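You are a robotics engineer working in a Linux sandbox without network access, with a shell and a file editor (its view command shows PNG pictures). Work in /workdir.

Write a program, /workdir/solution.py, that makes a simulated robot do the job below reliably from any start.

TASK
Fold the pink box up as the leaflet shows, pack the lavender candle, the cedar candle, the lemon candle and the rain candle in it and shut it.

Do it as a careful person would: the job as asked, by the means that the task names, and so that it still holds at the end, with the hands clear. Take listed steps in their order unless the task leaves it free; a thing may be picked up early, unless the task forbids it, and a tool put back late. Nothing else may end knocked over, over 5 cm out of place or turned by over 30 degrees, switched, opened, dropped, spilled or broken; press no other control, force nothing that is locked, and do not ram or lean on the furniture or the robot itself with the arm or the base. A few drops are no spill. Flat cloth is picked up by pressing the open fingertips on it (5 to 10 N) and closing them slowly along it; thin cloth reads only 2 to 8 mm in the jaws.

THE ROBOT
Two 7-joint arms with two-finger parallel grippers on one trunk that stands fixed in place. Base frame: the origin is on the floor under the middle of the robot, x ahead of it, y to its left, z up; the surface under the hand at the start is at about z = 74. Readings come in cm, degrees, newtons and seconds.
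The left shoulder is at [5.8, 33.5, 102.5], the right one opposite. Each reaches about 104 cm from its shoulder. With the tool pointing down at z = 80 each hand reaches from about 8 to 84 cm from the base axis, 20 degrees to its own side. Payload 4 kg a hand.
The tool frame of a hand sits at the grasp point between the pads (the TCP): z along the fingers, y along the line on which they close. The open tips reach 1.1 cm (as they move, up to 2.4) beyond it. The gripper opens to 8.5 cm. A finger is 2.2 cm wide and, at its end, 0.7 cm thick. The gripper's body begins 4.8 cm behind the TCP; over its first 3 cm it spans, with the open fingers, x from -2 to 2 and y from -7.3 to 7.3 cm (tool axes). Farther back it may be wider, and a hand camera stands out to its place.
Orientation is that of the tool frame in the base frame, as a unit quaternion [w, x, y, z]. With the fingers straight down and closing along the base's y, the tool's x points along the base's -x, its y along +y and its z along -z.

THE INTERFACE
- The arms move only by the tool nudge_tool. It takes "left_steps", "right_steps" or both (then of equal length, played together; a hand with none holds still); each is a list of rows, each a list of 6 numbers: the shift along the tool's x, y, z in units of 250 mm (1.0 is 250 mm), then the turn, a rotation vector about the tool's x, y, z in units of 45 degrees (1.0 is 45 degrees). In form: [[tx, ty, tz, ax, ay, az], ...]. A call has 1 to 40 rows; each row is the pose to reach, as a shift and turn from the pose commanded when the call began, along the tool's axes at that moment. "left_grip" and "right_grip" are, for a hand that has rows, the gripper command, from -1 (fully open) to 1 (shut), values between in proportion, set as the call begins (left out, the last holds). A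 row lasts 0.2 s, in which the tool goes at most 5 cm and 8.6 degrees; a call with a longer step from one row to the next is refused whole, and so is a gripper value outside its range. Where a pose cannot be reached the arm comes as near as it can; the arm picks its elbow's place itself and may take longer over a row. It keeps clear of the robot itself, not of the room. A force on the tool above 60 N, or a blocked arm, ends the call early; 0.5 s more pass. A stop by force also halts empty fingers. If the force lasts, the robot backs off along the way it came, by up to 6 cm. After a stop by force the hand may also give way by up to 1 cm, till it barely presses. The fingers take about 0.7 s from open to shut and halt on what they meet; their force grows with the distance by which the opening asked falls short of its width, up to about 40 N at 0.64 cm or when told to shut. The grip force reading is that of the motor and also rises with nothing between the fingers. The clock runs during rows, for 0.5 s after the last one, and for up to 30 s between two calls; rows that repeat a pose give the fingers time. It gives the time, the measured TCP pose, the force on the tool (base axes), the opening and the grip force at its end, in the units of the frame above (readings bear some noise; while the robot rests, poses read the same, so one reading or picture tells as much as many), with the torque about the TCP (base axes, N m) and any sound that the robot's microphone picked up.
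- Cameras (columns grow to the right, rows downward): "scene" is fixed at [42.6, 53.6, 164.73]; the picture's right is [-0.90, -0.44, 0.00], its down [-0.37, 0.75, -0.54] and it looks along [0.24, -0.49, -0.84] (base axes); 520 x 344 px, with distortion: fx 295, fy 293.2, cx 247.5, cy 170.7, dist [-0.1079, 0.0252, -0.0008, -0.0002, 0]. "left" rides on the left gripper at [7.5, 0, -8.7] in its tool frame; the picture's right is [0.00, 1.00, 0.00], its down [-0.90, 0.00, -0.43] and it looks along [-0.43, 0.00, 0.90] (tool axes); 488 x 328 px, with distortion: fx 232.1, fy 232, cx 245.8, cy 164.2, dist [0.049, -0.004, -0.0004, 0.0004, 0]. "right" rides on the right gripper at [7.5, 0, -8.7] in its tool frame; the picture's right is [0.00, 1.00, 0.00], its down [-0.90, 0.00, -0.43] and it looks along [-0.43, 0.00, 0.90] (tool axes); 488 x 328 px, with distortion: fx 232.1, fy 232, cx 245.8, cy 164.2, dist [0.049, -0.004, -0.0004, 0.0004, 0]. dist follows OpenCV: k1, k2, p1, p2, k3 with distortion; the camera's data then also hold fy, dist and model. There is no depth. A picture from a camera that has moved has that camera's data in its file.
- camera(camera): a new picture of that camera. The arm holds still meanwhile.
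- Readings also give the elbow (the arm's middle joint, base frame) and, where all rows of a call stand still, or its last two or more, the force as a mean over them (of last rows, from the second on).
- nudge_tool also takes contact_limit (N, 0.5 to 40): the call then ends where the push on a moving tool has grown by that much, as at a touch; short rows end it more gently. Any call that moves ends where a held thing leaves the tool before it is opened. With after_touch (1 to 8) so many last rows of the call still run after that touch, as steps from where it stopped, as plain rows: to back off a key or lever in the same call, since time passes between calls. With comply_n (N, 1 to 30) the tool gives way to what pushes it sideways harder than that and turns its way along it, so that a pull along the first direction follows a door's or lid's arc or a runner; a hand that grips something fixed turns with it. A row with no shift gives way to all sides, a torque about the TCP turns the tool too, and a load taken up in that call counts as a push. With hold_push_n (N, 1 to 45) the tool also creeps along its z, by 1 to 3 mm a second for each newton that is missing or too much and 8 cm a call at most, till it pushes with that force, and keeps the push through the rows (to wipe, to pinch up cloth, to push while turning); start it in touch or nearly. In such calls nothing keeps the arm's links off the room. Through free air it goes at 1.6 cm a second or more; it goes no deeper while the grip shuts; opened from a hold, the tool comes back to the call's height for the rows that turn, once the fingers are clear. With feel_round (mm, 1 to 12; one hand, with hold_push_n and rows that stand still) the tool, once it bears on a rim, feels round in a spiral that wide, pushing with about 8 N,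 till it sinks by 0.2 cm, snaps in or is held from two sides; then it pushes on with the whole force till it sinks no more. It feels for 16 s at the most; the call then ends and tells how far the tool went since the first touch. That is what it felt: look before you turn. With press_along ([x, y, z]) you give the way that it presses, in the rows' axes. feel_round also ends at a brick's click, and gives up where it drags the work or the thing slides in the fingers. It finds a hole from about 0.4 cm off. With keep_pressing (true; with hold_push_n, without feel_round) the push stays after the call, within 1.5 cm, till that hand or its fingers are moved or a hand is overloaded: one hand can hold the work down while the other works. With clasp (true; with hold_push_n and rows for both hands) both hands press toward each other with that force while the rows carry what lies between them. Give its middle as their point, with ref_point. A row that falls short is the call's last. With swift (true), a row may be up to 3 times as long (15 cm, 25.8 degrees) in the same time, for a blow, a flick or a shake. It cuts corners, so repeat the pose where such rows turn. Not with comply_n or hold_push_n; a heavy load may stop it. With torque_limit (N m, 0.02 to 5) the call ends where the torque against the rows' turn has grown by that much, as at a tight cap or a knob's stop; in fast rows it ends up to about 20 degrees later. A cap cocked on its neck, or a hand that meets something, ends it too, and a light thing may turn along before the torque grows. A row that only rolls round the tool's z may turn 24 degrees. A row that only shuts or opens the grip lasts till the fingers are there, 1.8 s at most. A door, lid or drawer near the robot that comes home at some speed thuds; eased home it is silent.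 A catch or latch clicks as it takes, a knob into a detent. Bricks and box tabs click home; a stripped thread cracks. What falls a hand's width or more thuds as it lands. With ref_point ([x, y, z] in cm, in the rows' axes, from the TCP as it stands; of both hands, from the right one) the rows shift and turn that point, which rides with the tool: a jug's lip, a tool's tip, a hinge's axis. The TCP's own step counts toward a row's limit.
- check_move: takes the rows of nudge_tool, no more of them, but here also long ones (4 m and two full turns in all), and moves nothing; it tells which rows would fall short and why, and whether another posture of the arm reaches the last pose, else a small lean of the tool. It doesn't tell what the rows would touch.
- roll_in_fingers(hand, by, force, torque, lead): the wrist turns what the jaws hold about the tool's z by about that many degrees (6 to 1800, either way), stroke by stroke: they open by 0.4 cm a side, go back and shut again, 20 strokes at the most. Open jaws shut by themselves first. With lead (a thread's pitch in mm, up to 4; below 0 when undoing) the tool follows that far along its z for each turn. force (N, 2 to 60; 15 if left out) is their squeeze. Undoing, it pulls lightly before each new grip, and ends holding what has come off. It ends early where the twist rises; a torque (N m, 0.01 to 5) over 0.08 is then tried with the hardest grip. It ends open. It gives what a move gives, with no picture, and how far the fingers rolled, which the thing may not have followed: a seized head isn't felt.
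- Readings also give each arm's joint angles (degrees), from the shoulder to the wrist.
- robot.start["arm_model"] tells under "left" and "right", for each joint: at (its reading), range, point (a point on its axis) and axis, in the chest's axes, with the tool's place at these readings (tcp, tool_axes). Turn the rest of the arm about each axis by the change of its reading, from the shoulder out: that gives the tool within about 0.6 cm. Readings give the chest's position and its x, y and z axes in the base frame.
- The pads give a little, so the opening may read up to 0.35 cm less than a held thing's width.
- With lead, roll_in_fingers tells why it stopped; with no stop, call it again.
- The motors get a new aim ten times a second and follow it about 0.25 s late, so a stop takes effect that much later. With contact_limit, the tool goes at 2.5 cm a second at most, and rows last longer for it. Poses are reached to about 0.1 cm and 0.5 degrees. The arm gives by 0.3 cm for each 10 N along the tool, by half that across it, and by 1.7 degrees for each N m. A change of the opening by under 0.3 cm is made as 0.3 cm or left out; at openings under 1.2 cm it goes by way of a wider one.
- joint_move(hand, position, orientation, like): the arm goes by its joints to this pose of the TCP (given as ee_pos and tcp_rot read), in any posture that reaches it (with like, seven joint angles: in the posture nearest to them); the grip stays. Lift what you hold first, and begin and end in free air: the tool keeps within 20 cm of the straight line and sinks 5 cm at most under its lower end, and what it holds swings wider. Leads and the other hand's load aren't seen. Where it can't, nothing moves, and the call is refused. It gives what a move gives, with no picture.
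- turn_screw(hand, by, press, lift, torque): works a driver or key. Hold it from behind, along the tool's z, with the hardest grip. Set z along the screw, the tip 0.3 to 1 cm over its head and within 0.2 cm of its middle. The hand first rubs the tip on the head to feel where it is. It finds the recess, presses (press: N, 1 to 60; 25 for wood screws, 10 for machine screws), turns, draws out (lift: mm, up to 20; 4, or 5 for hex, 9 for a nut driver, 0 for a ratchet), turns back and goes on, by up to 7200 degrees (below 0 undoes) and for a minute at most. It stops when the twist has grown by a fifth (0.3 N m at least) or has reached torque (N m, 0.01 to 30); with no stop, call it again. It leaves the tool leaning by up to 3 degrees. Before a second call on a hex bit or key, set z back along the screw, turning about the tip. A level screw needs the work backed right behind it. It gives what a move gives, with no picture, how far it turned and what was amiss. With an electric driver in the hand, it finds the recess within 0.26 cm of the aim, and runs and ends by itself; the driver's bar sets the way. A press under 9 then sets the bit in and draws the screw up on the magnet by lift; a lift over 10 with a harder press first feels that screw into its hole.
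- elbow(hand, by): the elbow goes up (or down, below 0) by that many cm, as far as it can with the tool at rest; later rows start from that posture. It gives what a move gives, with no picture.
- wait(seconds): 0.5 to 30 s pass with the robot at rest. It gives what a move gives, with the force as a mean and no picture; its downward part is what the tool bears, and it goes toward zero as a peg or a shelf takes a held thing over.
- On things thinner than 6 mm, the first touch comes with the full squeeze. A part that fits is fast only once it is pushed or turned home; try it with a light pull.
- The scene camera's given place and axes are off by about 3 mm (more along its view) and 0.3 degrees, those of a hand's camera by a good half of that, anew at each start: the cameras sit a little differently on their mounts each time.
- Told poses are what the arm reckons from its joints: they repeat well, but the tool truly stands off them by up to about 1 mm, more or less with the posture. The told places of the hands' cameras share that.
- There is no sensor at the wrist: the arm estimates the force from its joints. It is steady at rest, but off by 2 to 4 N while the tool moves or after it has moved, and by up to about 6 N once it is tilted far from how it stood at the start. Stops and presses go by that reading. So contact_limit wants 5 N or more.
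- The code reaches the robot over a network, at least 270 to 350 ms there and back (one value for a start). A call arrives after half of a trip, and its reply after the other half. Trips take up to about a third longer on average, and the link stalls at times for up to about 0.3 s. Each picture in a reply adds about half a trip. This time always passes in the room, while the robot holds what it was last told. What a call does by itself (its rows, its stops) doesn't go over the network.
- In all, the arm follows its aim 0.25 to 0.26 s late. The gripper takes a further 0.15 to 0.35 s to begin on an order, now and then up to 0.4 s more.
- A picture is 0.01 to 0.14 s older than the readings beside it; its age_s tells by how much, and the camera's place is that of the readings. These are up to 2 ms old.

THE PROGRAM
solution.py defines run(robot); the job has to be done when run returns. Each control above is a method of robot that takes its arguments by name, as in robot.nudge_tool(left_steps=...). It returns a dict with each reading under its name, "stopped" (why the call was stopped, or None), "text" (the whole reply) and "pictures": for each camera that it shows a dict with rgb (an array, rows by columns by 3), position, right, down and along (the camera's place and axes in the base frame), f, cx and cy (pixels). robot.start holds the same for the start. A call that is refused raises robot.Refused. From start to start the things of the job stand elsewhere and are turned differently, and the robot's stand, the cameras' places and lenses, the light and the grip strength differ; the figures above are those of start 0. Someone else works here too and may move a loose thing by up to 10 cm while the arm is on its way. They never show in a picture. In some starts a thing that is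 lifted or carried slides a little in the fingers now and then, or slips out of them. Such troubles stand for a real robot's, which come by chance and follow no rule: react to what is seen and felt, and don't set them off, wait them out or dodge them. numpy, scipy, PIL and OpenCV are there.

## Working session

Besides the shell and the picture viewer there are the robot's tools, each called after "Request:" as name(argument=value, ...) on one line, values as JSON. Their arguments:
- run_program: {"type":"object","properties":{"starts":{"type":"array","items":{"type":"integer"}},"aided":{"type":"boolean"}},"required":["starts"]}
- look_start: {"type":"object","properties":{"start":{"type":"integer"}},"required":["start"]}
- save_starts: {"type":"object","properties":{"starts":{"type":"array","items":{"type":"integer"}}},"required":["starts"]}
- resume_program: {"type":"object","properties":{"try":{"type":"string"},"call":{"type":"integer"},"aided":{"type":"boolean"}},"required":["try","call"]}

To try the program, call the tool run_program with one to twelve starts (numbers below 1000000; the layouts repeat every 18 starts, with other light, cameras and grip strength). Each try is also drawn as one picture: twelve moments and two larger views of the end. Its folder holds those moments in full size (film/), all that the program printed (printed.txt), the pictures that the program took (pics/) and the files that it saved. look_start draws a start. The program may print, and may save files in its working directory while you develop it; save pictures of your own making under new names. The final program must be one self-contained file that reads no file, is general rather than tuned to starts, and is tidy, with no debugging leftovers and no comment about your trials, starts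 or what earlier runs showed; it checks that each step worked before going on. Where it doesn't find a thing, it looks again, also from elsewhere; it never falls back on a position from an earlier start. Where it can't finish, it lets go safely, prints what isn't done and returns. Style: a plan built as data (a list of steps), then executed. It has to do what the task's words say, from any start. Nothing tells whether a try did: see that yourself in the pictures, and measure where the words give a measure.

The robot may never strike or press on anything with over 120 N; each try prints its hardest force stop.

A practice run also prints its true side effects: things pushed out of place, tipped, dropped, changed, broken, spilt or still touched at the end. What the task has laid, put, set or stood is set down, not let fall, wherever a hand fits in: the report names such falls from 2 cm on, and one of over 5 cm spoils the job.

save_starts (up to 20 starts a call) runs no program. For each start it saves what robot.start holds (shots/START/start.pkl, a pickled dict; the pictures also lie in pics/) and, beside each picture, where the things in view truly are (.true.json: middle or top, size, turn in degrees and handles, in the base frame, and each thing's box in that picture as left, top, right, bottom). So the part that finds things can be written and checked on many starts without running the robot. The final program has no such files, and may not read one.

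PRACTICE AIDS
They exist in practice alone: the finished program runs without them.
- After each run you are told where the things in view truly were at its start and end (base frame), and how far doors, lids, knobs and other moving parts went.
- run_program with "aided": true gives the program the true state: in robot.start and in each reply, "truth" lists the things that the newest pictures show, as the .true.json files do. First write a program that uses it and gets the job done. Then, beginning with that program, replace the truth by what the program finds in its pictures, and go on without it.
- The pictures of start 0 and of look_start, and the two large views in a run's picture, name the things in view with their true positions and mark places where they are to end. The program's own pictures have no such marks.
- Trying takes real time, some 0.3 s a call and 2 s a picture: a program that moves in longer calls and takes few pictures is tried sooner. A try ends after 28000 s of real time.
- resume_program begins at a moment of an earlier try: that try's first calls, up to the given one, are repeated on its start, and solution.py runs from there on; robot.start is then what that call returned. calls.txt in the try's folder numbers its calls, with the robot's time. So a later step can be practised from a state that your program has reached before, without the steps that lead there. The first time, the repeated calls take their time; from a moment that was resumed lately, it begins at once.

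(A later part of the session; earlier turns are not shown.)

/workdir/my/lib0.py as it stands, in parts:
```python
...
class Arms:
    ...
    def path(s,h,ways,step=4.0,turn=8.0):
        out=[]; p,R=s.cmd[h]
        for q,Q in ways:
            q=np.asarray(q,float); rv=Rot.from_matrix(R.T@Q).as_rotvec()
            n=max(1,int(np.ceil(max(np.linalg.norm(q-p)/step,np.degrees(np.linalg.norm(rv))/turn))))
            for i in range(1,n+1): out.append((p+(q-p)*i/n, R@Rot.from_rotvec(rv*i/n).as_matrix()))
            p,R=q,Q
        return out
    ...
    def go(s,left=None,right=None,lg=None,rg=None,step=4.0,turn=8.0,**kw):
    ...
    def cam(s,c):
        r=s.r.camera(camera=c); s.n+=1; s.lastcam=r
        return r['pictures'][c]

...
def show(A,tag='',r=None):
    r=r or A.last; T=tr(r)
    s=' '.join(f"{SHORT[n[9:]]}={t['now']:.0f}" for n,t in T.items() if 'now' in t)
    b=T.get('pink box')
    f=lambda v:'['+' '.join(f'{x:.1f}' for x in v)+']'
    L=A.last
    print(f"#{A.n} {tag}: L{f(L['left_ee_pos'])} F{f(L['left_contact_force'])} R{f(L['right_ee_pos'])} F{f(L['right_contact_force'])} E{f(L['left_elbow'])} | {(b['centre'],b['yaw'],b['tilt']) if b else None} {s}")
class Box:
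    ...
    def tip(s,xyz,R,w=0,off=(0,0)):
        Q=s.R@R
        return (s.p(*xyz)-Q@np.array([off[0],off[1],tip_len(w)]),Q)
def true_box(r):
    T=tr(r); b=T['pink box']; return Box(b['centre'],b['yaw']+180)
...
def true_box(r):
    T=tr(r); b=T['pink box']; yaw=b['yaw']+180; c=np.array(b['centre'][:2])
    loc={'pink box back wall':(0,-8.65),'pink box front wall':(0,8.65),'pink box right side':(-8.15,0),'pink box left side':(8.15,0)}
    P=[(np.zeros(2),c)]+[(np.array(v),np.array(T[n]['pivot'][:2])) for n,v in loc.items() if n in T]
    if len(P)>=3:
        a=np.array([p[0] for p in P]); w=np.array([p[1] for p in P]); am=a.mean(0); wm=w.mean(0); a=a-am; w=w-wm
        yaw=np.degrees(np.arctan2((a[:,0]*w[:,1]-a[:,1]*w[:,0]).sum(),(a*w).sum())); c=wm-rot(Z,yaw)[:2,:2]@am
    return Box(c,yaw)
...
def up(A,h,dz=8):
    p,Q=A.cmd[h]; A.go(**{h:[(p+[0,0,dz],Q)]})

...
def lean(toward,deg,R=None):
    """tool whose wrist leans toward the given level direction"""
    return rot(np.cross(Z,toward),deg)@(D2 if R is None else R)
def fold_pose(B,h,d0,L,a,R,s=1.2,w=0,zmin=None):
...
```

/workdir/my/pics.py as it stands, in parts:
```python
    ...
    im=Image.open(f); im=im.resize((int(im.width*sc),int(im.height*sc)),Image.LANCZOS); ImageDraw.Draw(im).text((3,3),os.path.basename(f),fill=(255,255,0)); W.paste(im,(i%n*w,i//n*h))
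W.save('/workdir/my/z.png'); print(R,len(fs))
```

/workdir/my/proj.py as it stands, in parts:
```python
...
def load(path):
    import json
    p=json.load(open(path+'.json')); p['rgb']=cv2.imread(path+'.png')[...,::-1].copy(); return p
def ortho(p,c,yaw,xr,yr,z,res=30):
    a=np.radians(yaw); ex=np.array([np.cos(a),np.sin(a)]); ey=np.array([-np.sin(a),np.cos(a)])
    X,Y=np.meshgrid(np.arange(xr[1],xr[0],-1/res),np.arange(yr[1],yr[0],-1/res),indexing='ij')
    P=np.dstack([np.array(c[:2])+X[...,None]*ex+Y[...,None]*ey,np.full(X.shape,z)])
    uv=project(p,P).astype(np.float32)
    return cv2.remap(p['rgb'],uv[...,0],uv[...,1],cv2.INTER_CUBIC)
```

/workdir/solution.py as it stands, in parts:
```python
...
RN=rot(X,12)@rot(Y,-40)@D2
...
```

Request:
resume_program(try="019_start0", call=154, aided=true)

```text
start 0: the program ran to its end; ended at 449 s after 64 calls; force stops 1, the hardest at 64 N; side effects: none; picture: runs/020_start0/film.png
truly, at the start (base frame, cm): pink box middle [66.9, 6.4, 74.1], turned -179.0 degrees; lavender candle middle [66.6, 41.9, 75.7], turned 0.0 degrees; pink box inside top [66.9, 6.3, 74.3], turned -179.0 degrees; cedar candle middle [58.1, 38.6, 75.7], turned -152.0 degrees; lemon candle middle [62.7, -34.8, 75.7], turned -153.0 degrees; rain candle middle [74.3, -32.1, 75.7], turned 71.0 degrees; pink box right lid wing middle [57.5, -15.9, 74.1], turned to 0.0 degrees (shut 90.0, open 0.0); pink box right front ear middle [56.1, 17.6, 74.1], turned to -0.0 degrees (shut 90.0, open 0.0); pink box right back ear middle [56.3, -4.8, 74.1], turned to 0.0 degrees (shut 90.0, open 0.0); pink box lid middle [67.2, -15.5, 74.1], turned to 0.0 degrees (shut 90.0, open 0.0); pink box lid flap middle [67.3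, -25.7, 74.1], turned to 0.0 degrees (shut 90.0, open 0.0); pink box inner wall middle [66.7, 23.4, 74.1], turned to -0.0 degrees (shut 90.0, open 0.0); pink box back wall middle [67.0, -4.8, 74.1], turned to -0.0 degrees (shut 90.0, open 0.0); pink box wall top middle [66.8, 20.6, 74.1], turned to -0.0 degrees (shut 90.0, open 0.0); pink box front wall middle [66.8, 17.7, 74.1], turned to -0.0 degrees (shut 90.0, open 0.0); pink box right side middle [56.2, 6.3, 74.1], turned to -0.0 degrees (shut 90.0, open 0.0)
truly, at the end (base frame, cm): pink box middle [53.0, 7.8, 74.2], turned -171.0 degrees; lavender candle middle [66.6, 41.9, 75.7], turned 0.0 degrees; pink box inside top [53.0, 7.6, 74.3], turned -171.0 degrees; cedar candle middle [58.1, 38.6, 75.7], turned -152.0 degrees; lemon candle middle [62.7, -34.8, 75.7], turned -153.0 degrees; rain candle middle [74.3, -32.1, 75.7], turned 71.0 degrees; pink box lid flap middle [57.9, -24.0, 74.2], turned to 0.6 degrees (shut 90.0, open 0.0); pink box lid middle [56.3, -13.9, 74.1], turned to 0.0 degrees (shut 90.0, open 0.0); pink box right back ear middle [49.1, -1.8, 76.7], turned to 77.7 degrees (shut 90.0, open 0.0); pink box back wall middle [54.7, -3.3, 74.1], turned to -0.0 degrees (shut 90.0, open 0.0); pink box left back ear middle [59.6, -0.1, 76.7], turned to 80.9 degrees (shut 90.0, open 0.0); pink box right lid wing middle [46.8, -15.7, 74.2], turned to 0.0 degrees (shut 90.0, open 0.0); pink box left lid wing middle [66.0, -12.7, 74.2], turned to 0.0 degrees (shut 90.0, open 0.0); pink box right side middle [44.9, 6.5, 76.7], turned to 89.7 degrees (shut 90.0, open 0.0); pink box left side middle [61.1, 9.0, 76.7], turned to 89.7 degrees (shut 90.0, open 0.0); pink box wall top middle [51.7, 16.0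, 79.2], turned to 94.4 degrees (shut 90.0, open 0.0)
truly, parts that move: pink box right lid wing turns from 90 (shut) to 0 (open) degrees: 0 at the start, 0 to 0 on the way, 0 at the end; pink box right front ear turns from 90 (shut) to 0 (open) degrees: -0 at the start, -0 to 90.8 on the way, 89.6 at the end; pink box right back ear turns from 90 (shut) to 0 (open) degrees: 0 at the start, -1.2 to 149.8 on the way, 77.7 at the end; pink box lid turns from 90 (shut) to 0 (open) degrees: 0 at the start, 0 to 0.1 on the way, 0 at the end; pink box lid flap turns from 90 (shut) to 0 (open) degrees: 0 at the start, 0 to 0.6 on the way, 0.6 at the end; pink box inner wall turns from 90 (shut) to 0 (open) degrees: -0 at the start, -0 to 105.3 on the way, 84.7 at the end; pink box back wall turns from 90 (shut) to 0 (open) degrees: -0 at the start, -0.1 to -0 on the way, -0 at the end; pink box wall top turns from 90 (shut) to 0 (open) degrees: -0 at the start, -0 to 94.6 on the way, 94.4 at the end
5 12.9] R[61.9 -17.0 78.5] F[-0.2 0.9 0.7] E[39.1 22.9 126.5] | ([52.5, 6.6, 74.2], -170.0, 0) BW=-0 LID=0 fW=0 nBE=78 fBE=81 nW=0 nS=90 fS=90 IW=85 WT=94
#52 150: L[55.2 -8.8 76.5] F[-4.2 5.7 13.2] R[61.5 -17.0 78.1] F[0.8 0.4 0.8] E[39.1 22.9 126.5] | ([52.5, 6.6, 74.2], -170.0, 0) BW=-0 LID=0 fW=0 nBE=78 fBE=81 nW=0 nS=90 fS=90 IW=85 WT=94
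#53 released: L[55.2 -8.8 76.5] F[-4.1 5.6 13.0] R[69.1 -16.6 85.4] F[-0.2 0.5 -1.3] E[39.1 22.9 126.5] | ([52.5, 6.6, 74.2], -170.0, 0) BW=-0 LID=0 nBE=78 fBE=81 nW=0 fW=0 nS=90 fS=90 IW=85 WT=94
   >> 54 ['stopped in row 11 (right hand): the force on the tool passed its limit at 64 N (the readings are from after th']
STOPPED stopped in row 11 (right hand): the force on the tool passed its limit at 6
#54 below: L[55.2 -8.8 76.6] F[-2.2 2.3 3.0] R[53.6 -32.3 76.1] F[0.0 -0.1 3.1] E[39.1 23.1 126.5] | ([52.5, 6.7, 74.2], -170.0, 0) BW=-0 LID=0 nBE=78 fBE=81 nW=0 fW=0 nS=90 fS=90 IW=85 WT=94
#55 110: L[55.5 -8.7 76.6] F[-1.1 3.9 3.0] R[57.6 -23.5 78.8] F[-1.1 -2.5 1.4] E[39.1 23.0 126.5] | ([53.0, 7.8, 74.2], -171.0, 0) LID=0 BW=-0 nBE=78 fBE=81 nW=0 fW=0 nS=90 fS=90 IW=85 WT=94
#56 120: L[55.5 -8.7 76.6] F[-1.3 4.0 3.1] R[57.5 -23.1 78.6] F[0.2 -0.5 1.3] E[39.1 23.0 126.5] | ([53.0, 7.8, 74.2], -171.0, 0) LID=0 BW=-0 nBE=78 fBE=81 nW=0 fW=0 nS=90 fS=90 IW=85 WT=94
#57 130: L[55.5 -8.7 76.6] F[-1.3 3.9 3.2] R[57.4 -22.5 78.4] F[0.6 -1.3 0.8] E[39.1 23.0 126.5] | ([53.0, 7.8, 74.2], -171.0, 0) LID=0 BW=-0 nBE=78 fBE=81 nW=0 fW=0 nS=90 fS=90 IW=85 WT=94
#58 140: L[55.5 -8.7 76.6] F[-1.1 3.9 3.1] R[57.3 -22.2 78.0] F[0.4 -1.2 -0.1] E[39.1 23.0 126.5] | ([53.0, 7.8, 74.2], -171.0, 0) LID=0 BW=-0 nBE=78 fBE=81 nW=0 fW=0 nS=90 fS=90 IW=85 WT=94
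#59 150: L[55.5 -8.7 76.6] F[-1.1 3.8 3.1] R[57.3 -21.8 77.7] F[-0.2 -1.1 -0.8] E[39.1 23.0 126.5] | ([53.0, 7.8, 74.2], -171.0, 0) LID=0 BW=-0 nBE=78 fBE=81 nW=0 fW=0 nS=90 fS=90 IW=85 WT=94
#60 160: L[55.5 -8.7 76.6] F[-1.1 3.8 3.0] R[57.2 -21.4 77.2] F[0.3 -1.4 -0.4] E[39.1 23.0 126.5] | ([53.0, 7.8, 74.2], -171.0, 0) LID=0 BW=-0 nBE=78 fBE=81 nW=0 fW=0 nS=90 fS=90 IW=85 WT=94
#61 released: L[55.5 -8.7 76.5] F[-0.8 3.5 2.9] R[58.8 -30.5 83.6] F[-1.1 -0.3 0.5] E[39.1 23.0 126.5] | ([53.0, 7.8, 74.2], -171.0, 0) LID=0 BW=-0 nBE=78 fBE=81 nW=0 fW=0 nS=90 fS=90 IW=85 WT=94
#62 free: L[55.2 -8.7 86.4] F[-1.6 2.7 -2.2] R[58.8 -30.5 83.6] F[-1.1 -0.3 0.7] E[34.1 23.6 132.4] | ([53.0, 7.8, 74.2], -171.0, 0) LID=0 nBE=78 BW=-0 fBE=81 nW=0 fW=0 nS=90 fS=90 WT=94 IW=85
== end of s_lid call 64
```

```bash
cd /workdir; head -50 runs/020_start0/printed.txt | cut -c1-230
```

```text
box [54.9   6.66 74.  ] 11.850285126718239
#4 hold: L[56.5 3.8 76.2] F[-0.7 1.6 6.8] R[50.1 -24.9 95.0] F[-0.6 -0.6 0.8] E[35.6 16.0 127.1] | ([55.0, 6.6, 74.1], -168.0, 0) fS=89 BW=0 nS=89 fBE=-0 IW=90 FW=89 WT=89 fFE=90 nBE=-1 nFE=90 LID=-0
#5 slid: L[53.6 3.6 76.2] F[3.0 0.0 2.8] R[50.1 -24.9 95.0] F[-0.5 -0.6 0.7] E[34.4 16.5 128.7] | ([53.2, 6.6, 74.1], -169.0, 0) BW=0 nS=89 fS=89 IW=90 nBE=-1 fBE=-0 FW=89 WT=89 nFE=90 fFE=90 LID=-0
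box [53.12  6.6  74.  ] 11.34239038139124
#9 hold: L[54.7 3.9 76.2] F[0.0 1.9 6.2] R[50.1 -24.9 95.0] F[-0.4 -0.4 0.5] E[34.6 15.9 128.2] | ([53.1, 6.6, 74.1], -169.0, 0) fS=89 BW=0 nS=89 fBE=-0 IW=90 FW=89 WT=89 fFE=90 nBE=-1 nFE=90 LID=0
#10 slid: L[53.6 3.5 76.2] F[3.2 1.0 3.7] R[50.1 -24.9 95.0] F[-0.3 -0.4 0.4] E[34.5 16.4 128.6] | ([52.7, 6.5, 74.1], -169.0, 0) BW=0 fS=89 nS=89 IW=90 fBE=-0 FW=89 nBE=-1 WT=89 fFE=90 nFE=90 LID=-0
box [52.68  6.52 74.  ] 10.975956722119186
#14 hold: L[54.2 3.8 76.2] F[-1.3 2.0 6.0] R[50.1 -24.9 95.0] F[-0.2 -0.2 0.5] E[34.5 15.9 128.3] | ([52.7, 6.5, 74.1], -169.0, 0) fS=89 BW=0 nS=89 fBE=-0 IW=90 FW=89 WT=89 fFE=90 nBE=-1 nFE=90 LID=-0
#15 slid: L[53.7 3.4 76.2] F[2.3 2.9 5.2] R[50.1 -24.9 95.0] F[-0.2 -0.2 0.6] E[34.4 16.3 128.7] | ([52.6, 6.5, 74.1], -169.0, 0) BW=0 fS=89 nS=89 fBE=-0 IW=90 nBE=-1 FW=89 WT=89 fFE=90 nFE=90 LID=-0
== end of s_slide call 17
#20 hold: L[52.0 9.9 78.0] F[-2.3 2.3 17.1] R[50.1 -24.9 95.0] F[0.8 0.0 1.0] E[35.8 33.6 132.2] | ([52.5, 6.6, 74.2], -169.0, 0) IW=85 WT=94 FW=90 fFE=90 nFE=90 fS=90 nS=90 BW=-0 fBE=-0 nBE=-1 nW=0
#21 beside: L[52.0 9.9 78.0] F[-1.7 2.7 16.1] R[65.3 -3.6 79.4] F[1.0 1.1 0.5] E[35.8 33.6 132.2] | ([52.5, 6.6, 74.2], -169.0, 0) fBE=-0 IW=85 WT=94 FW=90 fFE=90 nFE=90 fS=90 nS=90 fW=1 BW=-0 LID=0
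#22 top: L[52.0 9.9 78.0] F[-1.8 2.5 15.8] R[58.4 1.9 79.5] F[-1.7 -0.5 -0.4] E[35.8 33.6 132.2] | ([52.5, 6.6, 74.2], -170.0, 0) fBE=152 IW=85 WT=95 FW=90 fS=90 fFE=90 nFE=90 nS=90 BW=-0 nBE=-1 LID=0
#23 released: L[52.0 9.9 78.0] F[-1.7 2.5 15.7] R[59.5 -3.5 85.4] F[0.4 0.9 0.3] E[35.8 33.6 132.2] | ([52.5, 6.6, 74.2], -170.0, 0) IW=85 WT=95 FW=90 fFE=90 nFE=90 fS=90 nS=90 fBE=81 BW=-0 nBE=-1 LID=0
#24 beside: L[52.0 9.9 78.0] F[-1.7 2.5 15.7] R[44.1 -7.6 79.4] F[1.8 1.6 0.4] E[35.8 33.6 132.2] | ([52.5, 6.6, 74.2], -170.0, 0) nBE=-1 IW=85 WT=95 FW=90 fFE=90 nFE=90 fS=90 nS=90 nW=0 BW=-0 fBE=81
#25 top: L[52.0 9.9 78.0] F[-1.6 2.4 15.4] R[48.7 -0.0 79.4] F[2.3 -0.8 0.0] E[35.8 33.6 132.2] | ([52.5, 6.6, 74.2], -170.0, 0) nBE=150 IW=85 WT=95 FW=90 nS=90 fFE=90 nFE=90 fS=90 BW=-0 fBE=81 LID=0
#26 released: L[52.0 9.9 78.0] F[-1.7 2.4 15.4] R[49.5 -5.4 85.4] F[0.0 -0.1 -1.1] E[35.8 33.6 132.2] | ([52.5, 6.6, 74.2], -170.0, 0) IW=85 WT=95 FW=90 fFE=90 nFE=90 fS=90 nBE=78 nS=90 BW=-0 fBE=81 LID=0
#27 free: L[51.9 10.1 86.1] F[0.0 3.0 -2.6] R[49.5 -5.4 85.3] F[-0.2 0.4 -0.6] E[30.4 34.0 136.7] | ([52.4, 6.7, 74.2], -170.0, 0) WT=94 nBE=78 IW=85 FW=90 fFE=90 nFE=90 BW=-0 fS=90 nS=90 fBE=81 LID=0
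== end of s_be call 27
   >> 28 ['right hand out of reach, approached as far as the arm can: row 5 (row 5: joint 4 at its end (1 is at the shoul']
off right 11.05 9.9 [-26.3, 60.7, -86.3, 145.2, 110.2, 66.2, -122.5]
#28 below: L[51.8 10.1 86.1] F[-0.9 2.8 -0.6] R[40.5 -16.3 84.3] F[-2.9 1.1 -1.0] E[30.4 34.0 136.7] | ([52.4, 6.7, 74.2], -170.0, 0) WT=94 IW=85 FW=90 fFE=90 nFE=90 nW=0 fS=90 nS=90 fBE=81 nBE=78 LID=0
#31 hold: L[66.3 -12.2 76.6] F[-4.2 4.4 10.9] R[40.5 -16.3 84.3] F[-2.6 0.6 -1.2] E[42.5 17.8 116.8] | ([52.5, 6.6, 74.2], -170.0, 0) fW=-0 LID=0 nW=0 fBE=81 BW=-0 nBE=78 fS=90 nS=90 fFE=90 IW=85
   >> 32 ['right hand out of reach, approached as far as the arm can: row 1 (row 1: joint 4 at its end (1 is at the shoul']
off right 15.59 10.1 [-26.1, 63.3, -86.4, 144.9, 111.0, 68.3, -121.6]
#32 tip: L[66.3 -12.2 76.6] F[-4.0 4.2 10.6] R[40.8 -16.4 83.7] F[-2.2 -0.6 -0.8] E[42.5 17.8 116.8] | ([52.5, 6.6, 74.2], -170.0, 0) fW=-0 LID=0 nW=0 fBE=81 BW=-0 nBE=78 fS=90 nS=90 fFE=90 IW=85
   >> 34 ['right hand out of reach, approached as far as the arm can: row 25 (row 25: joint 4 at its end (1 is at the sho']
off right 11.69 0.1 [-31.4, 70.1, -86.6, 145.2, 124.3, 75.0, -118.9]
#35 down: L[66.4 -12.2 76.6] F[-4.0 4.3 10.7] R[46.4 -18.2 85.0] F[-1.7 0.9 -1.1] E[42.5 17.8 116.8] | ([52.5, 6.6, 74.2], -170.0, 0) fW=-0 LID=0 nW=0 fBE=81 BW=-0 nBE=78 fS=90 nS=90 fFE=90
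#36 free: L[66.2 -12.1 84.7] F[-2.1 2.2 -1.1] R[46.4 -18.2 85.0] F[-1.2 0.8 -1.4] E[40.9 18.0 120.5] | ([52.4, 6.7, 74.2], -170.0, 0) fW=-0 nW=0 LID=0 fBE=81 nBE=78 BW=-0 fS=90 nS=90 fFE=90
== end of s_tip2 call 36
#39 hold: L[55.2 -8.8 76.5] F[-4.4 6.0 12.9] R[46.4 -18.2 85.0] F[-1.6 0.9 -2.8] E[39.1 22.9 126.5] | ([52.5, 6.7, 74.2], -170.0, 0) BW=-0 LID=0 nBE=78 fBE=81 nW=0 fW=0 nS=90 fS=90 IW=85 WT=94
   >> 40 ['right hand out of reach, approached as far as the arm can: row 1 (row 1: joint 4 at its end (1 is at the shoul']
off right 7.55 0.2 [-35.7, 65.6, -90.1, 123.8, 95.3, 61.1, -88.0]
#41 110: L[55.2 -8.8 76.5] F[-4.2 5.9 13.0] R[50.8 -17.4 86.7] F[-1.2 -0.3 -1.0] E[39.1 22.9 126.5] | ([52.5, 6.7, 74.2], -170.0, 0) BW=-0 LID=0 nBE=78 fBE=81 nW=0 fW=0 nS=90 fS=90 IW=85 WT=94
#42 120: L[55.2 -8.8 76.5] F[-4.3 5.8 13.0] R[50.3 -18.7 79.2] F[-0.6 1.4 -0.1] E[39.1 22.9 126.5] | ([52.5, 6.7, 74.2], -170.0, 0) BW=-0 nW=0 LID=0 nBE=78 fBE=81 fW=0 nS=90 fS=90 IW=85 WT=94
#43 130: L[55.2 -8.8 76.5] F[-4.4 6.0 13.1] R[50.9 -18.6 78.9] F[0.8 0.3 -0.7] E[39.1 22.9 126.5] | ([52.5, 6.7, 74.2], -170.0, 0) BW=-0 nW=0 LID=0 nBE=78 fBE=81 fW=0 nS=90 fS=90 IW=85 WT=94
#44 140: L[55.2 -8.8 76.5] F[-4.3 5.7 12.8] R[51.5 -18.5 78.6] F[-1.8 0.4 -0.1] E[39.1 22.9 126.5] | ([52.5, 6.7, 74.2], -170.0, 0) BW=-0 nW=0 LID=0 nBE=78 fBE=81 fW=0 nS=90 fS=90 IW=85 WT=94
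#45 150: L[55.2 -8.8 76.5] F[-4.4 5.9 13.2] R[52.0 -18.4 78.1] F[-0.3 0.4 -0.3] E[39.1 22.9 126.5] | ([52.5, 6.6, 74.2], -170.0, 0) BW=-0 nW=0 LID=0 nBE=78 fBE=81 fW=0 nS=90 fS=90 IW=85 WT=94
   >> 46 ['right hand out of reach, approached as far as the arm can: row 9 (row 9: joint 4 at its end (1 is at the shoul']
off right 10.63 2.5 [-33.1, 91.6, -86.4, 144.9, 133.0, 87.1, -107.0]
#46 released: L[55.2 -8.8 76.5] F[-4.4 6.0 13.4] R[46.5 -19.3 78.2] F[-2.0 1.3 0.2] E[39.1 22.9 126.5] | ([52.5, 6.6, 74.2], -170.0, 0) nW=0 BW=-0 LID=0 nBE=78 fBE=81 fW=0 nS=90 fS=90 IW=85 WT=94
#47 beside: L[55.2 -8.8 76.5] F[-4.3 5.8 13.1] R[71.1 -16.3 77.0] F[-0.7 0.0 1.4] E[39.1 22.9 126.5] | ([52.5, 6.6, 74.2], -170.0, 0) BW=-0 fW=0 LID=0 nBE=78 fBE=81 nW=0 nS=90 fS=90 IW=85 WT=94
#48 110: L[55.2 -8.8 76.5] F[-4.2 5.9 13.3] R[64.9 -16.4 79.1] F[2.2 -0.2 -0.9] E[39.1 22.9 126.5] | ([52.5, 6.6, 74.2], -170.0, 0) BW=-0 fW=0 LID=0 nBE=78 fBE=81 nW=0 nS=90 fS=90 IW=85 WT=94
#49 120: L[55.2 -8.8 76.5] F[-4.1 5.7 13.0] R[64.4 -16.6 78.9] F[2.2 0.2 0.5] E[39.1 22.9 126.5] | ([52.5, 6.6, 74.2], -170.0, 0) BW=-0 fW=0 LID=0 nBE=78 fBE=81 nW=0 nS=90 fS=90 IW=85 WT=94
#50 130: L[55.2 -8.8 76.5] F[-4.0 5.5 12.8] R[62.3 -16.9 78.8] F[0.8 -0.5 0.6] E[39.1 22.9 126.5] | ([52.5, 6.6, 74.2], -170.0, 0) BW=-0 LID=0 fW=0 nBE=78 fBE=81 nW=0 nS=90 fS=90 IW=85 WT=94
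#51 140: L[55.2 -8.8 76.5] F[-4.1 5.5 12.9] R[61.9 -17.0 78.5] F[-0.2 0.9 0.7] E[39.1 22.9 126.5] | ([52.5, 6.6, 74.2], -170.0, 0) BW=-0 LID=0 fW=0 nBE=78 fBE=81 nW=0 nS=90 fS=90 IW=85 WT=94
#52 150: L[55.2 -8.8 76.5] F[-4.2 5.7 13.2] R[61.5 -17.0 78.1] F[0.8 0.4 0.8] E[39.1 22.9 126.5] | ([52.5, 6.6, 74.2], -170.0, 0) BW=-0 LID=0 fW=0 nBE=78 fBE=81 nW=0 nS=90 fS=90 IW=85 WT=94
#53 released: L[55.2 -8.8 76.5] F[-4.1 5.6 13.0] R[69.1 -16.6 85.4] F[-0.2 0.5 -1.3] E[39.1 22.9 126.5] | ([52.5, 6.6, 74.2], -170.0, 0) BW=-0 LID=0 nBE=78 fBE=81 nW=0 fW=0 nS=90 fS=90 IW=85 WT=94
   >> 54 ['stopped in row 11 (right hand): the force on the tool passed its limit at 64 N (the readings are from after th']
```

View /workdir/runs/020_start0/film.png

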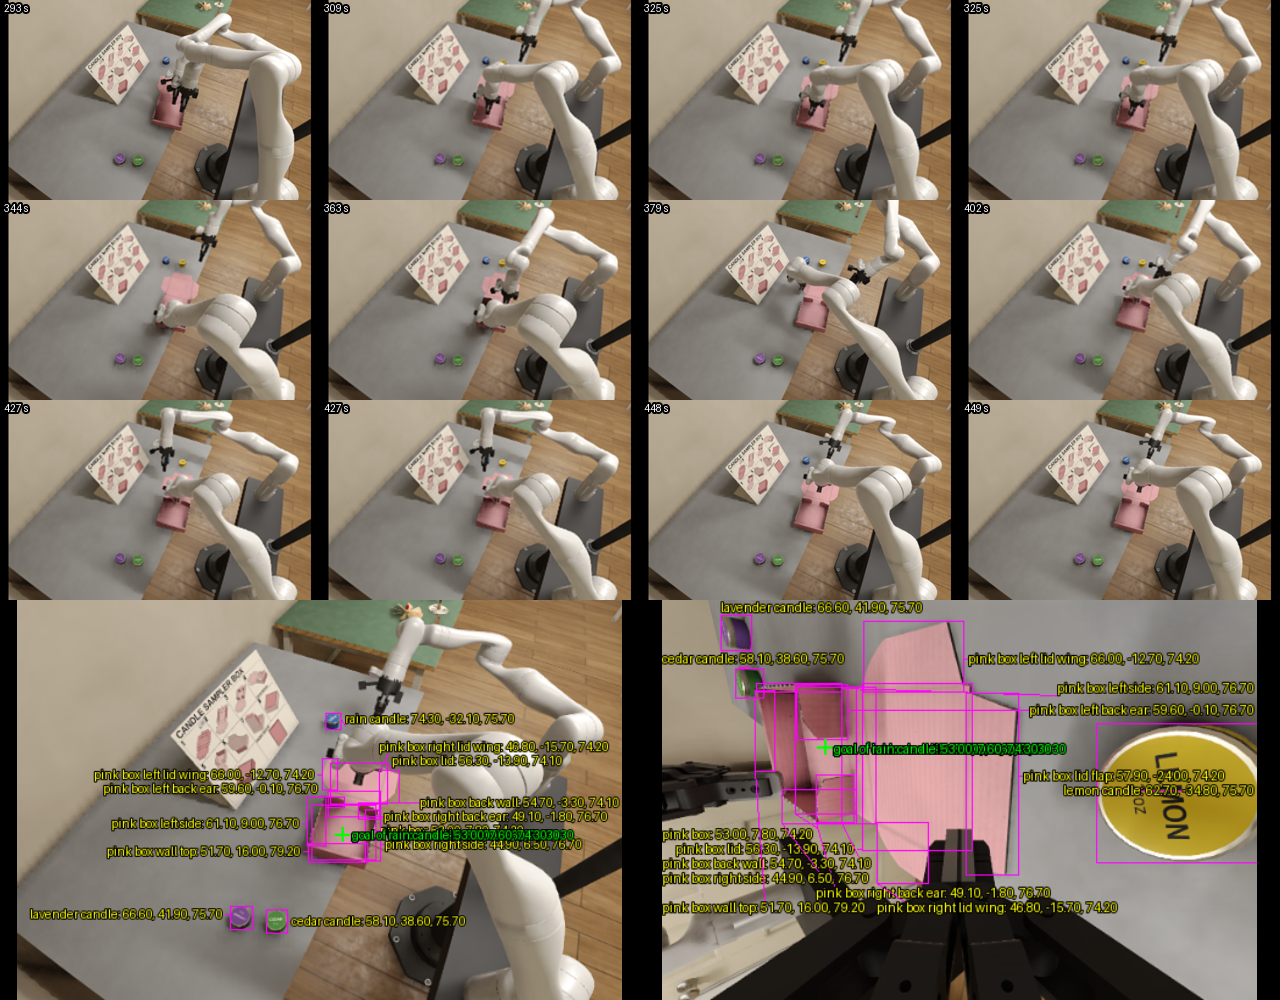

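```bash
cd /workdir; cat my/proj.py; cat my/kin.py; python3 - <<'E'
import json,glob,pickle
for s in range(18):
    T={}
    for f in glob.glob(f'shots/{s}/pics/*.true.json'):
        for x in json.load(open(f)): T[x['name']]=x
    b=T.get('pink box'); st=pickle.load(open(f'shots/{s}/start.pkl','rb'))
    print(s,b['centre'],b['yaw']+180 if b['yaw']<0 else b['yaw']-180,b['foot_top_z'],[(n[:3],T[n]['centre'][:2]) for n in T if 'candle' in n], st['left_ee_pos'],st['right_ee_pos'])
E
```

```text
import numpy as np, cv2
def ray(p,uv):
    K=np.array([[p['f'],0,p['cx']],[0,p.get('fy',p['f']),p['cy']],[0,0,1]])
    n=cv2.undistortPoints(np.array(uv,float).reshape(-1,1,2),K,np.array(p['dist'],float)).reshape(-1,2)
    return n[:,:1]*np.array(p['right'])+n[:,1:]*np.array(p['down'])+np.array(p['along'])
def onz(p,uv,z):
    d=ray(p,uv); o=np.array(p['position']); return o+d*((z-o[2])/d[:,2:])
def project(p,P):
    P=np.asarray(P,float); sh=P.shape[:-1]; d=P.reshape(-1,3)-np.array(p['position'])
    z=d@np.array(p['along']); x=d@np.array(p['right'])/z; y=d@np.array(p['down'])/z
    k1,k2,p1,p2,k3=p['dist']; r=x*x+y*y; f=1+k1*r+k2*r*r+k3*r**3
    u=p['f']*(x*f+2*p1*x*y+p2*(r+2*x*x))+p['cx']; v=p.get('fy',p['f'])*(y*f+p1*(r+2*y*y)+2*p2*x*y)+p['cy']
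    bad=(z<=0)|(r>2.5); u[bad]=-1e4
    return np.stack([u,v],-1).reshape(*sh,2)
def load(path):
    import json
    p=json.load(open(path+'.json')); p['rgb']=cv2.imread(path+'.png')[...,::-1].copy(); return p
def ortho(p,c,yaw,xr,yr,z,res=30):
    a=np.radians(yaw); ex=np.array([np.cos(a),np.sin(a)]); ey=np.array([-np.sin(a),np.cos(a)])
    X,Y=np.meshgrid(np.arange(xr[1],xr[0],-1/res),np.arange(yr[1],yr[0],-1/res),indexing='ij')
    P=np.dstack([np.array(c[:2])+X[...,None]*ex+Y[...,None]*ey,np.full(X.shape,z)])
    uv=project(p,P).astype(np.float32)
    return cv2.remap(p['rgb'],uv[...,0],uv[...,1],cv2.INTER_CUBIC)
import numpy as np, pickle, sys
sys.path.insert(0,'/workdir/my')
from lib0 import *
S0=pickle.load(open('/workdir/shots/0/start.pkl','rb'))
CH=np.array([0,0,102.48])
def rod(a,t):
    K=np.array([[0,-a[2],a[1]],[a[2],0,-a[0]],[-a[1],a[0],0]]); return np.eye(3)+np.sin(t)*K+(1-np.cos(t))*K@K
class Kin:
    def __init__(s,h):
        m=S0['arm_model'][h]; s.at=np.radians(m['at']); s.rg=np.radians(m['range']); s.pt=np.array(m['point'])+CH
        s.ax=np.array([unit(a) for a in m['axis']]); s.tcp=np.array(m['tcp'])+CH; s.R=np.array(m['tool_axes']).T; s.h=h
    def fk(s,q):
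        R=np.eye(3); t=np.zeros(3); P=[];Ax=[]
        for i in range(7):
            P.append(R@s.pt[i]+t); Ax.append(R@s.ax[i])
            Q=rod(s.ax[i],q[i]-s.at[i]); t=t+R@(s.pt[i]-Q@s.pt[i]); R=R@Q
        return R@s.tcp+t,R@s.R,np.array(P),np.array(Ax)
    def ik(s,p,R,q,it=40,pull=0.0):
        q=q.copy()
        for k in range(it):
            t,Q,P,Ax=s.fk(q)
            e=np.r_[(p-t)/30,Rot.from_matrix(R@Q.T).as_rotvec()]
            if np.linalg.norm(e)<1e-4 and (k>3 or not pull): break
            J=np.vstack([np.cross(Ax,t-P).T/30,Ax.T])
            free=np.ones(7)
            for _ in range(2):
                Jf=J*free; Ji=Jf.T@np.linalg.inv(Jf@Jf.T+1e-3*np.eye(6)); dq=Ji@e
                if pull and k<4:
                    m=(q-s.rg.mean(1))/(np.diff(s.rg,axis=1)[:,0]/2); g=-pull*m**7
                    dq+=(np.eye(7)-Ji@Jf)@(g*free)
                hit=((q+dq<s.rg[:,0])|(q+dq>s.rg[:,1]))&(free>0)
                if not hit.any(): break
                free[hit]=0
            dq*=min(1,0.3/(np.abs(dq).max()+1e-9)); q=np.clip(q+dq,s.rg[:,0],s.rg[:,1])
        t,Q,P,Ax=s.fk(q)
        return q,np.linalg.norm(p-t),np.degrees(Rot.from_matrix(R@Q.T).magnitude())
    def follow(s,ways,q=None):
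        q=s.at.copy() if q is None else q; out=[]
        p,R=s.fk(q)[:2]
        for w,W in ways:
            w=np.asarray(w,float); rv=Rot.from_matrix(R.T@W).as_rotvec(); n=int(max(np.linalg.norm(w-p)/3,np.linalg.norm(rv)/0.12))+1
            for i in range(1,n+1): q,e,a=s.ik(p+(w-p)*i/n,R@Rot.from_rotvec(rv*i/n).as_matrix(),q,10,0.1)
            out.append((q.copy(),e,a)); p,R=w,W
        return out
K={h:Kin(h) for h in ('left','right')}
if __name__=='__main__':
    for h,q in (('right',[38.0,73.8,-59.7,130.5,119.8,116.8,-175.0]),('left',[-21.7,68.8,-50.6,83.1,24.1,28.6,158.6])):
        t,R,P,Ax=K[h].fk(np.radians(q)); print(t.round(1),R.round(2),P.round(1))Traceback (most recent call last):
  File "<stdin>", line 5, in <module>
TypeError: string indices must be integers, not 'str'
```

```bash
cd /workdir; cat > my/truth.py <<'E'
import json,glob,pickle
def things(f):
    t=json.load(open(f))
    if isinstance(t,dict): t=[v for v in t.values() if isinstance(v,list) and v and isinstance(v[0],dict)][0]
    return t
def shot(s):
    T={}
    for f in glob.glob(f'/workdir/shots/{s}/pics/*.true.json'):
        try:
            for x in things(f): T[x['name']]=x
        except IndexError: pass
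    return T
E
python3 - <<'E'
import sys; sys.path.insert(0,'my')
from truth import *; from proj import *
tiles=[]
for s in range(18):
    T=shot(s)
    b=T.get('pink box'); st=pickle.load(open(f'shots/{s}/start.pkl','rb'))
    print(s,b['centre'],b['yaw']+180 if b['yaw']<0 else b['yaw']-180,b['foot_top_z'],[(n[:3],T[n]['centre'][:2]) for n in sorted(T) if 'candle' in n], [round(v) for v in st['left_ee_pos']],[round(v) for v in st['right_ee_pos']])
    p=load(f'shots/{s}/pics/000_scene'); im=ortho(p,(0,0),0,(30,100),(-70,70),74,3).copy()
    for x in (40,50,60): cv2.line(im,(0,(100-x)*3),(420,(100-x)*3),(0,255,255) if x==50 else (0,120,120),1)
    cv2.putText(im,str(s),(3,15),0,0.6,(255,255,0),2); tiles.append(im)
cv2.imwrite('my/z.png',np.vstack([np.hstack(tiles[i:i+3]) for i in range(0,18,3)])[...,::-1])
E
```

```text
0 [66.9, 6.4, 74.1] 1.0 [74.0, 74.3] [('ced', [58.1, 38.6]), ('lav', [66.6, 41.9]), ('lem', [62.7, -34.8]), ('rai', [74.3, -32.1])] [48, 26, 100] [52, -17, 100]
1 [64.4, -0.4, 74.1] -10.0 [74.0, 74.3] [('ced', [63.3, 38.9]), ('lav', [66.2, 28.5]), ('lem', [83.5, -35.9]), ('rai', [67.9, -40.1])] [52, 16, 104] [30, -58, 108]
2 [65.8, 8.0, 74.1] -2.0 [74.0, 74.3] [('ced', [71.0, 46.7]), ('lav', [60.5, 39.2]), ('lem', [68.3, -36.7]), ('rai', [79.5, -35.6])] [54, 28, 98] [52, -14, 103]
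3 [66.5, 3.5, 74.1] -12.0 [74.0, 74.3] [('ced', [85.8, 29.5]), ('lav', [69.1, 36.0]), ('lem', [74.7, -33.9]), ('rai', [82.9, -31.3])] [49, 23, 105] [41, -65, 98]
4 [66.2, 3.5, 74.2] 8.0 [74.0, 74.3] [('ced', [54.4, 31.2]), ('lav', [53.6, 21.9]), ('lem', [51.6, -37.6]), ('rai', [72.6, -42.1])] [45, 11, 104] [50, -22, 97]
5 [67.7, 6.4, 74.1] -10.0 [74.0, 74.3] [('ced', [72.8, 36.8]), ('lav', [59.4, 33.2]), ('lem', [60.3, -31.0]), ('rai', [66.3, -42.3])] [48, 25, 99] [41, -20, 108]
6 [65.5, 6.7, 74.1] 10.0 [74.0, 74.3] [('ced', [74.4, 38.9]), ('lav', [59.2, 42.9]), ('lem', [61.2, -34.0]), ('rai', [57.0, -25.1])] [47, 27, 107] [53, -14, 98]
7 [65.5, 11.1, 74.1] -3.0 [74.0, 74.3] [('ced', [61.7, 48.0]), ('lav', [55.8, 34.4]), ('lem', [77.0, -25.0])] [49, 23, 101] [44, -62, 98]
8 [65.4, 14.7, 74.1] -12.0 [74.0, 74.3] [('ced', [77.9, 44.9]), ('lav', [70.8, 36.5]), ('lem', [71.7, -29.3]), ('rai', [60.4, -41.9])] [49, 24, 103] [53, -12, 101]
9 [66.5, 3.1, 74.1] -13.0 [74.0, 74.3] [('ced', [54.5, 32.0]), ('lav', [63.1, 38.7]), ('lem', [76.5, -25.3]), ('rai', [65.4, -34.1])] [50, 21, 105] [52, -17, 98]
10 [64.6, -3.1, 74.1] 3.0 [74.0, 74.3] [('ced', [58.1, 25.6]), ('lav', [86.5, 25.5]), ('lem', [64.0, -40.7]), ('rai', [82.6, -47.8])] [43, 17, 106] [49, -24, 104]
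11 [65.4, 2.6, 74.1] -9.0 [74.0, 74.3] [('ced', [68.5, 40.9]), ('lav', [66.3, 32.9]), ('lem', [83.3, -31.4]), ('rai', [72.1, -34.9])] [50, 20, 99] [41, -65, 99]
12 [62.1, 6.8, 74.1] 6.0 [74.0, 74.3] [('ced', [50.9, 40.4]), ('lav', [56.4, 50.4]), ('lem', [53.9, -26.7]), ('rai', [87.0, -22.9])] [47, 27, 107] [44, -14, 107]
13 [63.2, 4.5, 74.1] -7.0 [74.0, 74.3] [('ced', [62.7, 41.1]), ('lav', [83.9, 32.1]), ('lem', [57.7, -33.3]), ('rai', [80.8, -47.8])] [51, 20, 101] [50, -21, 99]
14 [64.8, 16.6, 74.1] 18.0 [74.0, 74.3] [('ced', [64.7, 46.8]), ('lav', [56.6, 38.8]), ('lem', [58.9, -41.4]), ('rai', [76.8, -33.7])] [46, 29, 103] [44, -12, 106]
15 [64.3, 2.8, 74.1] -11.0 [74.0, 74.3] [('ced', [69.1, 36.4]), ('lav', [52.3, 29.5]), ('lem', [83.8, -33.5]), ('rai', [55.0, -45.9])] [52, 17, 100] [43, -15, 108]
16 [66.1, 13.6, 74.1] 3.0 [74.0, 74.3] [('ced', [62.0, 43.9]), ('lav', [81.4, 42.0]), ('lem', [54.4, -34.5]), ('rai', [64.7, -28.7])] [50, 30, 106] [45, -11, 108]
17 [65.7, 13.0, 74.1] -2.0 [74.0, 74.3] [('ced', [84.6, 47.2]), ('lav', [59.4, 47.1]), ('lem', [66.3, -25.4]), ('rai', [66.6, -39.3])] [49, 23, 100] [43, -16, 106]
```

View /workdir/my/z.png

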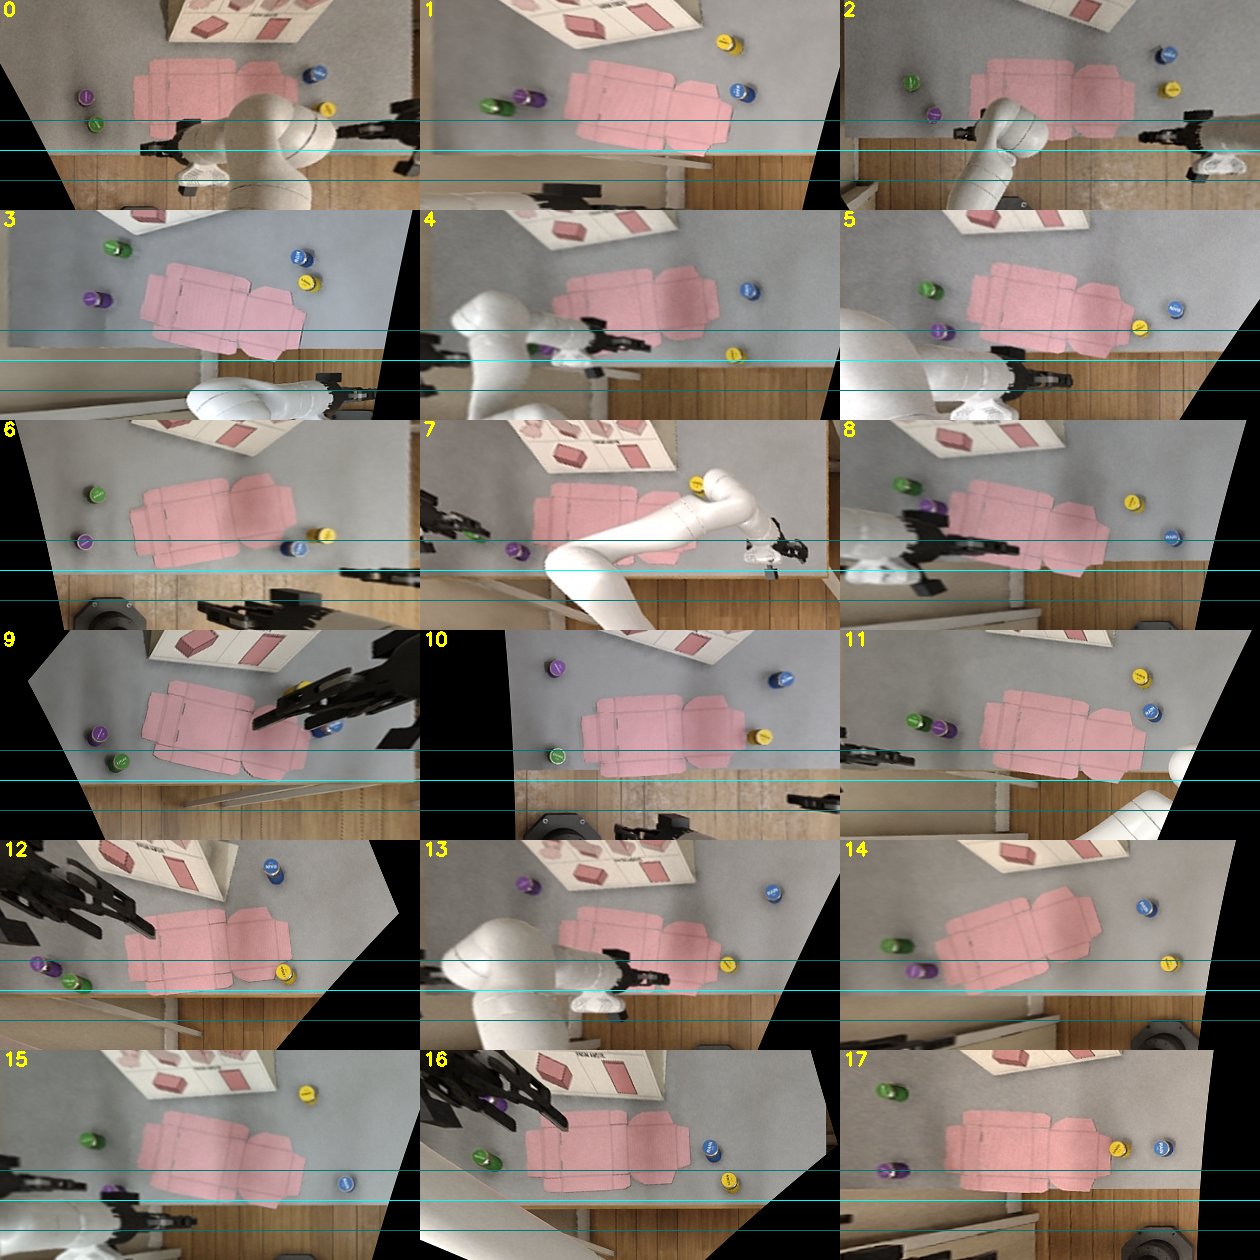

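```bash
cd /workdir; tail -1 runs/020_start0/calls.txt; cat > my/e10.py <<'E'
EDGE=48.55
def RNs(s,a=40): return lean(s*Y,12,lean(-X,a))
def yaw_of(B): return np.degrees(np.arctan2(B.R[1,0],B.R[0,0]))
def two_drag(A,G,pl=(0,0),pr=(0,-24),depth=0.6):
    B=true_box(A.last); RL,RR=lean(Y,5),lean(-Y,10)
    A.go(left=[B.tip((*pl,9),RL),B.tip((*pl,1),RL)],right=[B.tip((*pr,9),RR),B.tip((*pr,1),RR)])
    A.go(left=[B.tip((*pl,0.26-depth),RL)],right=[B.tip((*pr,0.26-depth),RR)],step=0.3); show(A,'pressed')
    A.go(left=[G.tip((*pl,0.26-depth),RL)],right=[G.tip((*pr,0.26-depth),RR)],step=0.5,turn=1); show(A,'dragged')
    A.go(left=[G.tip((*pl,9),RL)],right=[G.tip((*pr,9),RR)]); show(A,'up')
def s_slide(A):
    A.go(right=[([55,-25,92],lean(-Y,20))],left=[([53,0,92],lean(Y,10))])
    for i in range(3):
        B=true_box(A.last); G=Box([EDGE+4.0,7],0); print('box',B.o,yaw_of(B))
        if abs(B.o[0]-G.o[0])<0.3 and abs(yaw_of(B))<1: break
        two_drag(A,G)
def press(A,h,B,xy,R,depth=1.2,above=9):
    A.go(**{h:[B.tip((*xy,above),R),B.tip((*xy,1.2),R)]})
    A.go(**{h:[B.tip((*xy,0.26-depth+0.72*abs(R[2,1])+1.1*abs(R[2,0])),R)]},step=0.3); show(A,'press')
def s_tip2(A):
    B=true_box(A.last); RN=RNs(1)
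    press(A,'right',B,(10.2,-24),lean(-Y,25,lean(X,0)))
    A.go(left=[B.tip((-18,-21,8),RN),B.tip((-17,-21,-2),RN),B.tip((-12.2,-21,-2),RN)]); show(A,'below')
    path=[fold_pose(B,(7.75,-21,0.13),-X,19.75,a,RN,1.8) for a in range(-5,66,5)]
    A.go(left=path,step=1.5); show(A,'tip'); A.cam('scene')
    A.go(left=path[::-1]+[B.tip((-12.2,-21,-2),RN)],step=1.5); show(A,'down')
    up(A,'right',9); show(A,'free')
def s_nw(A):
    B=true_box(A.last)
    press(A,'right',B,(2.5,-27),lean(-Y,30))
    B=true_box(A.last)
    path=[fold_pose(B,(-7.75,-22,0.13),-X,4.25,a,RNs(1,40-max(0,a-80)*0.45)) for a in list(range(-10,151,10))]
    A.go(left=[B.tip((-16,-22,-2),RNs(1))]+path[:13],step=0.7); show(A,'110')
    for i in range(13,len(path)):
        A.go(left=[path[i]],step=0.4); show(A,f'{i*10-10}')
    A.go(left=path[:6:-1]+[B.tip((-13,-22,5),RNs(1)),B.tip((-13,-20,12),RNs(1,20))],step=1.5); show(A,'released')
    up(A,'right',9)
def s_fw(A):
    B=true_box(A.last)
    RF=lean(-Y,20,lean(X,0))
    A.go(right=[B.tip((14,-25,8),RF)],left=[B.tip((-2,-19,12),lean(Y,25))])
    press(A,'left',B,(-2,-19),lean(Y,25))
    B=true_box(A.last)
    A.go(right=[B.tip((14,-25,0.5),RF)]); show(A,'beside')
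    path=[fold_pose(B,(7.75,-24.5,0.13),X,4.25,a,RF,zmin=0.4) for a in list(range(10,151,10))]
    A.go(right=path[:11],step=0.6); show(A,'110')
    for i in range(11,len(path)):
        A.go(right=[path[i]],step=0.4); show(A,f'{i*10+10}')
    A.go(right=path[:5:-1]+[B.tip((12,-25,9),RF)],step=1.5); show(A,'released')
def run(robot):
    A=Arms(robot)
    for f in STAGES:
        f(A); print('== end of',f.__name__,'call',A.n)
STAGES=[s_slide,s_tip2,s_nw,s_fw]
E
cat my/lib0.py my/e10.py > solution.py
```

```text
218 448.9 s camera
```

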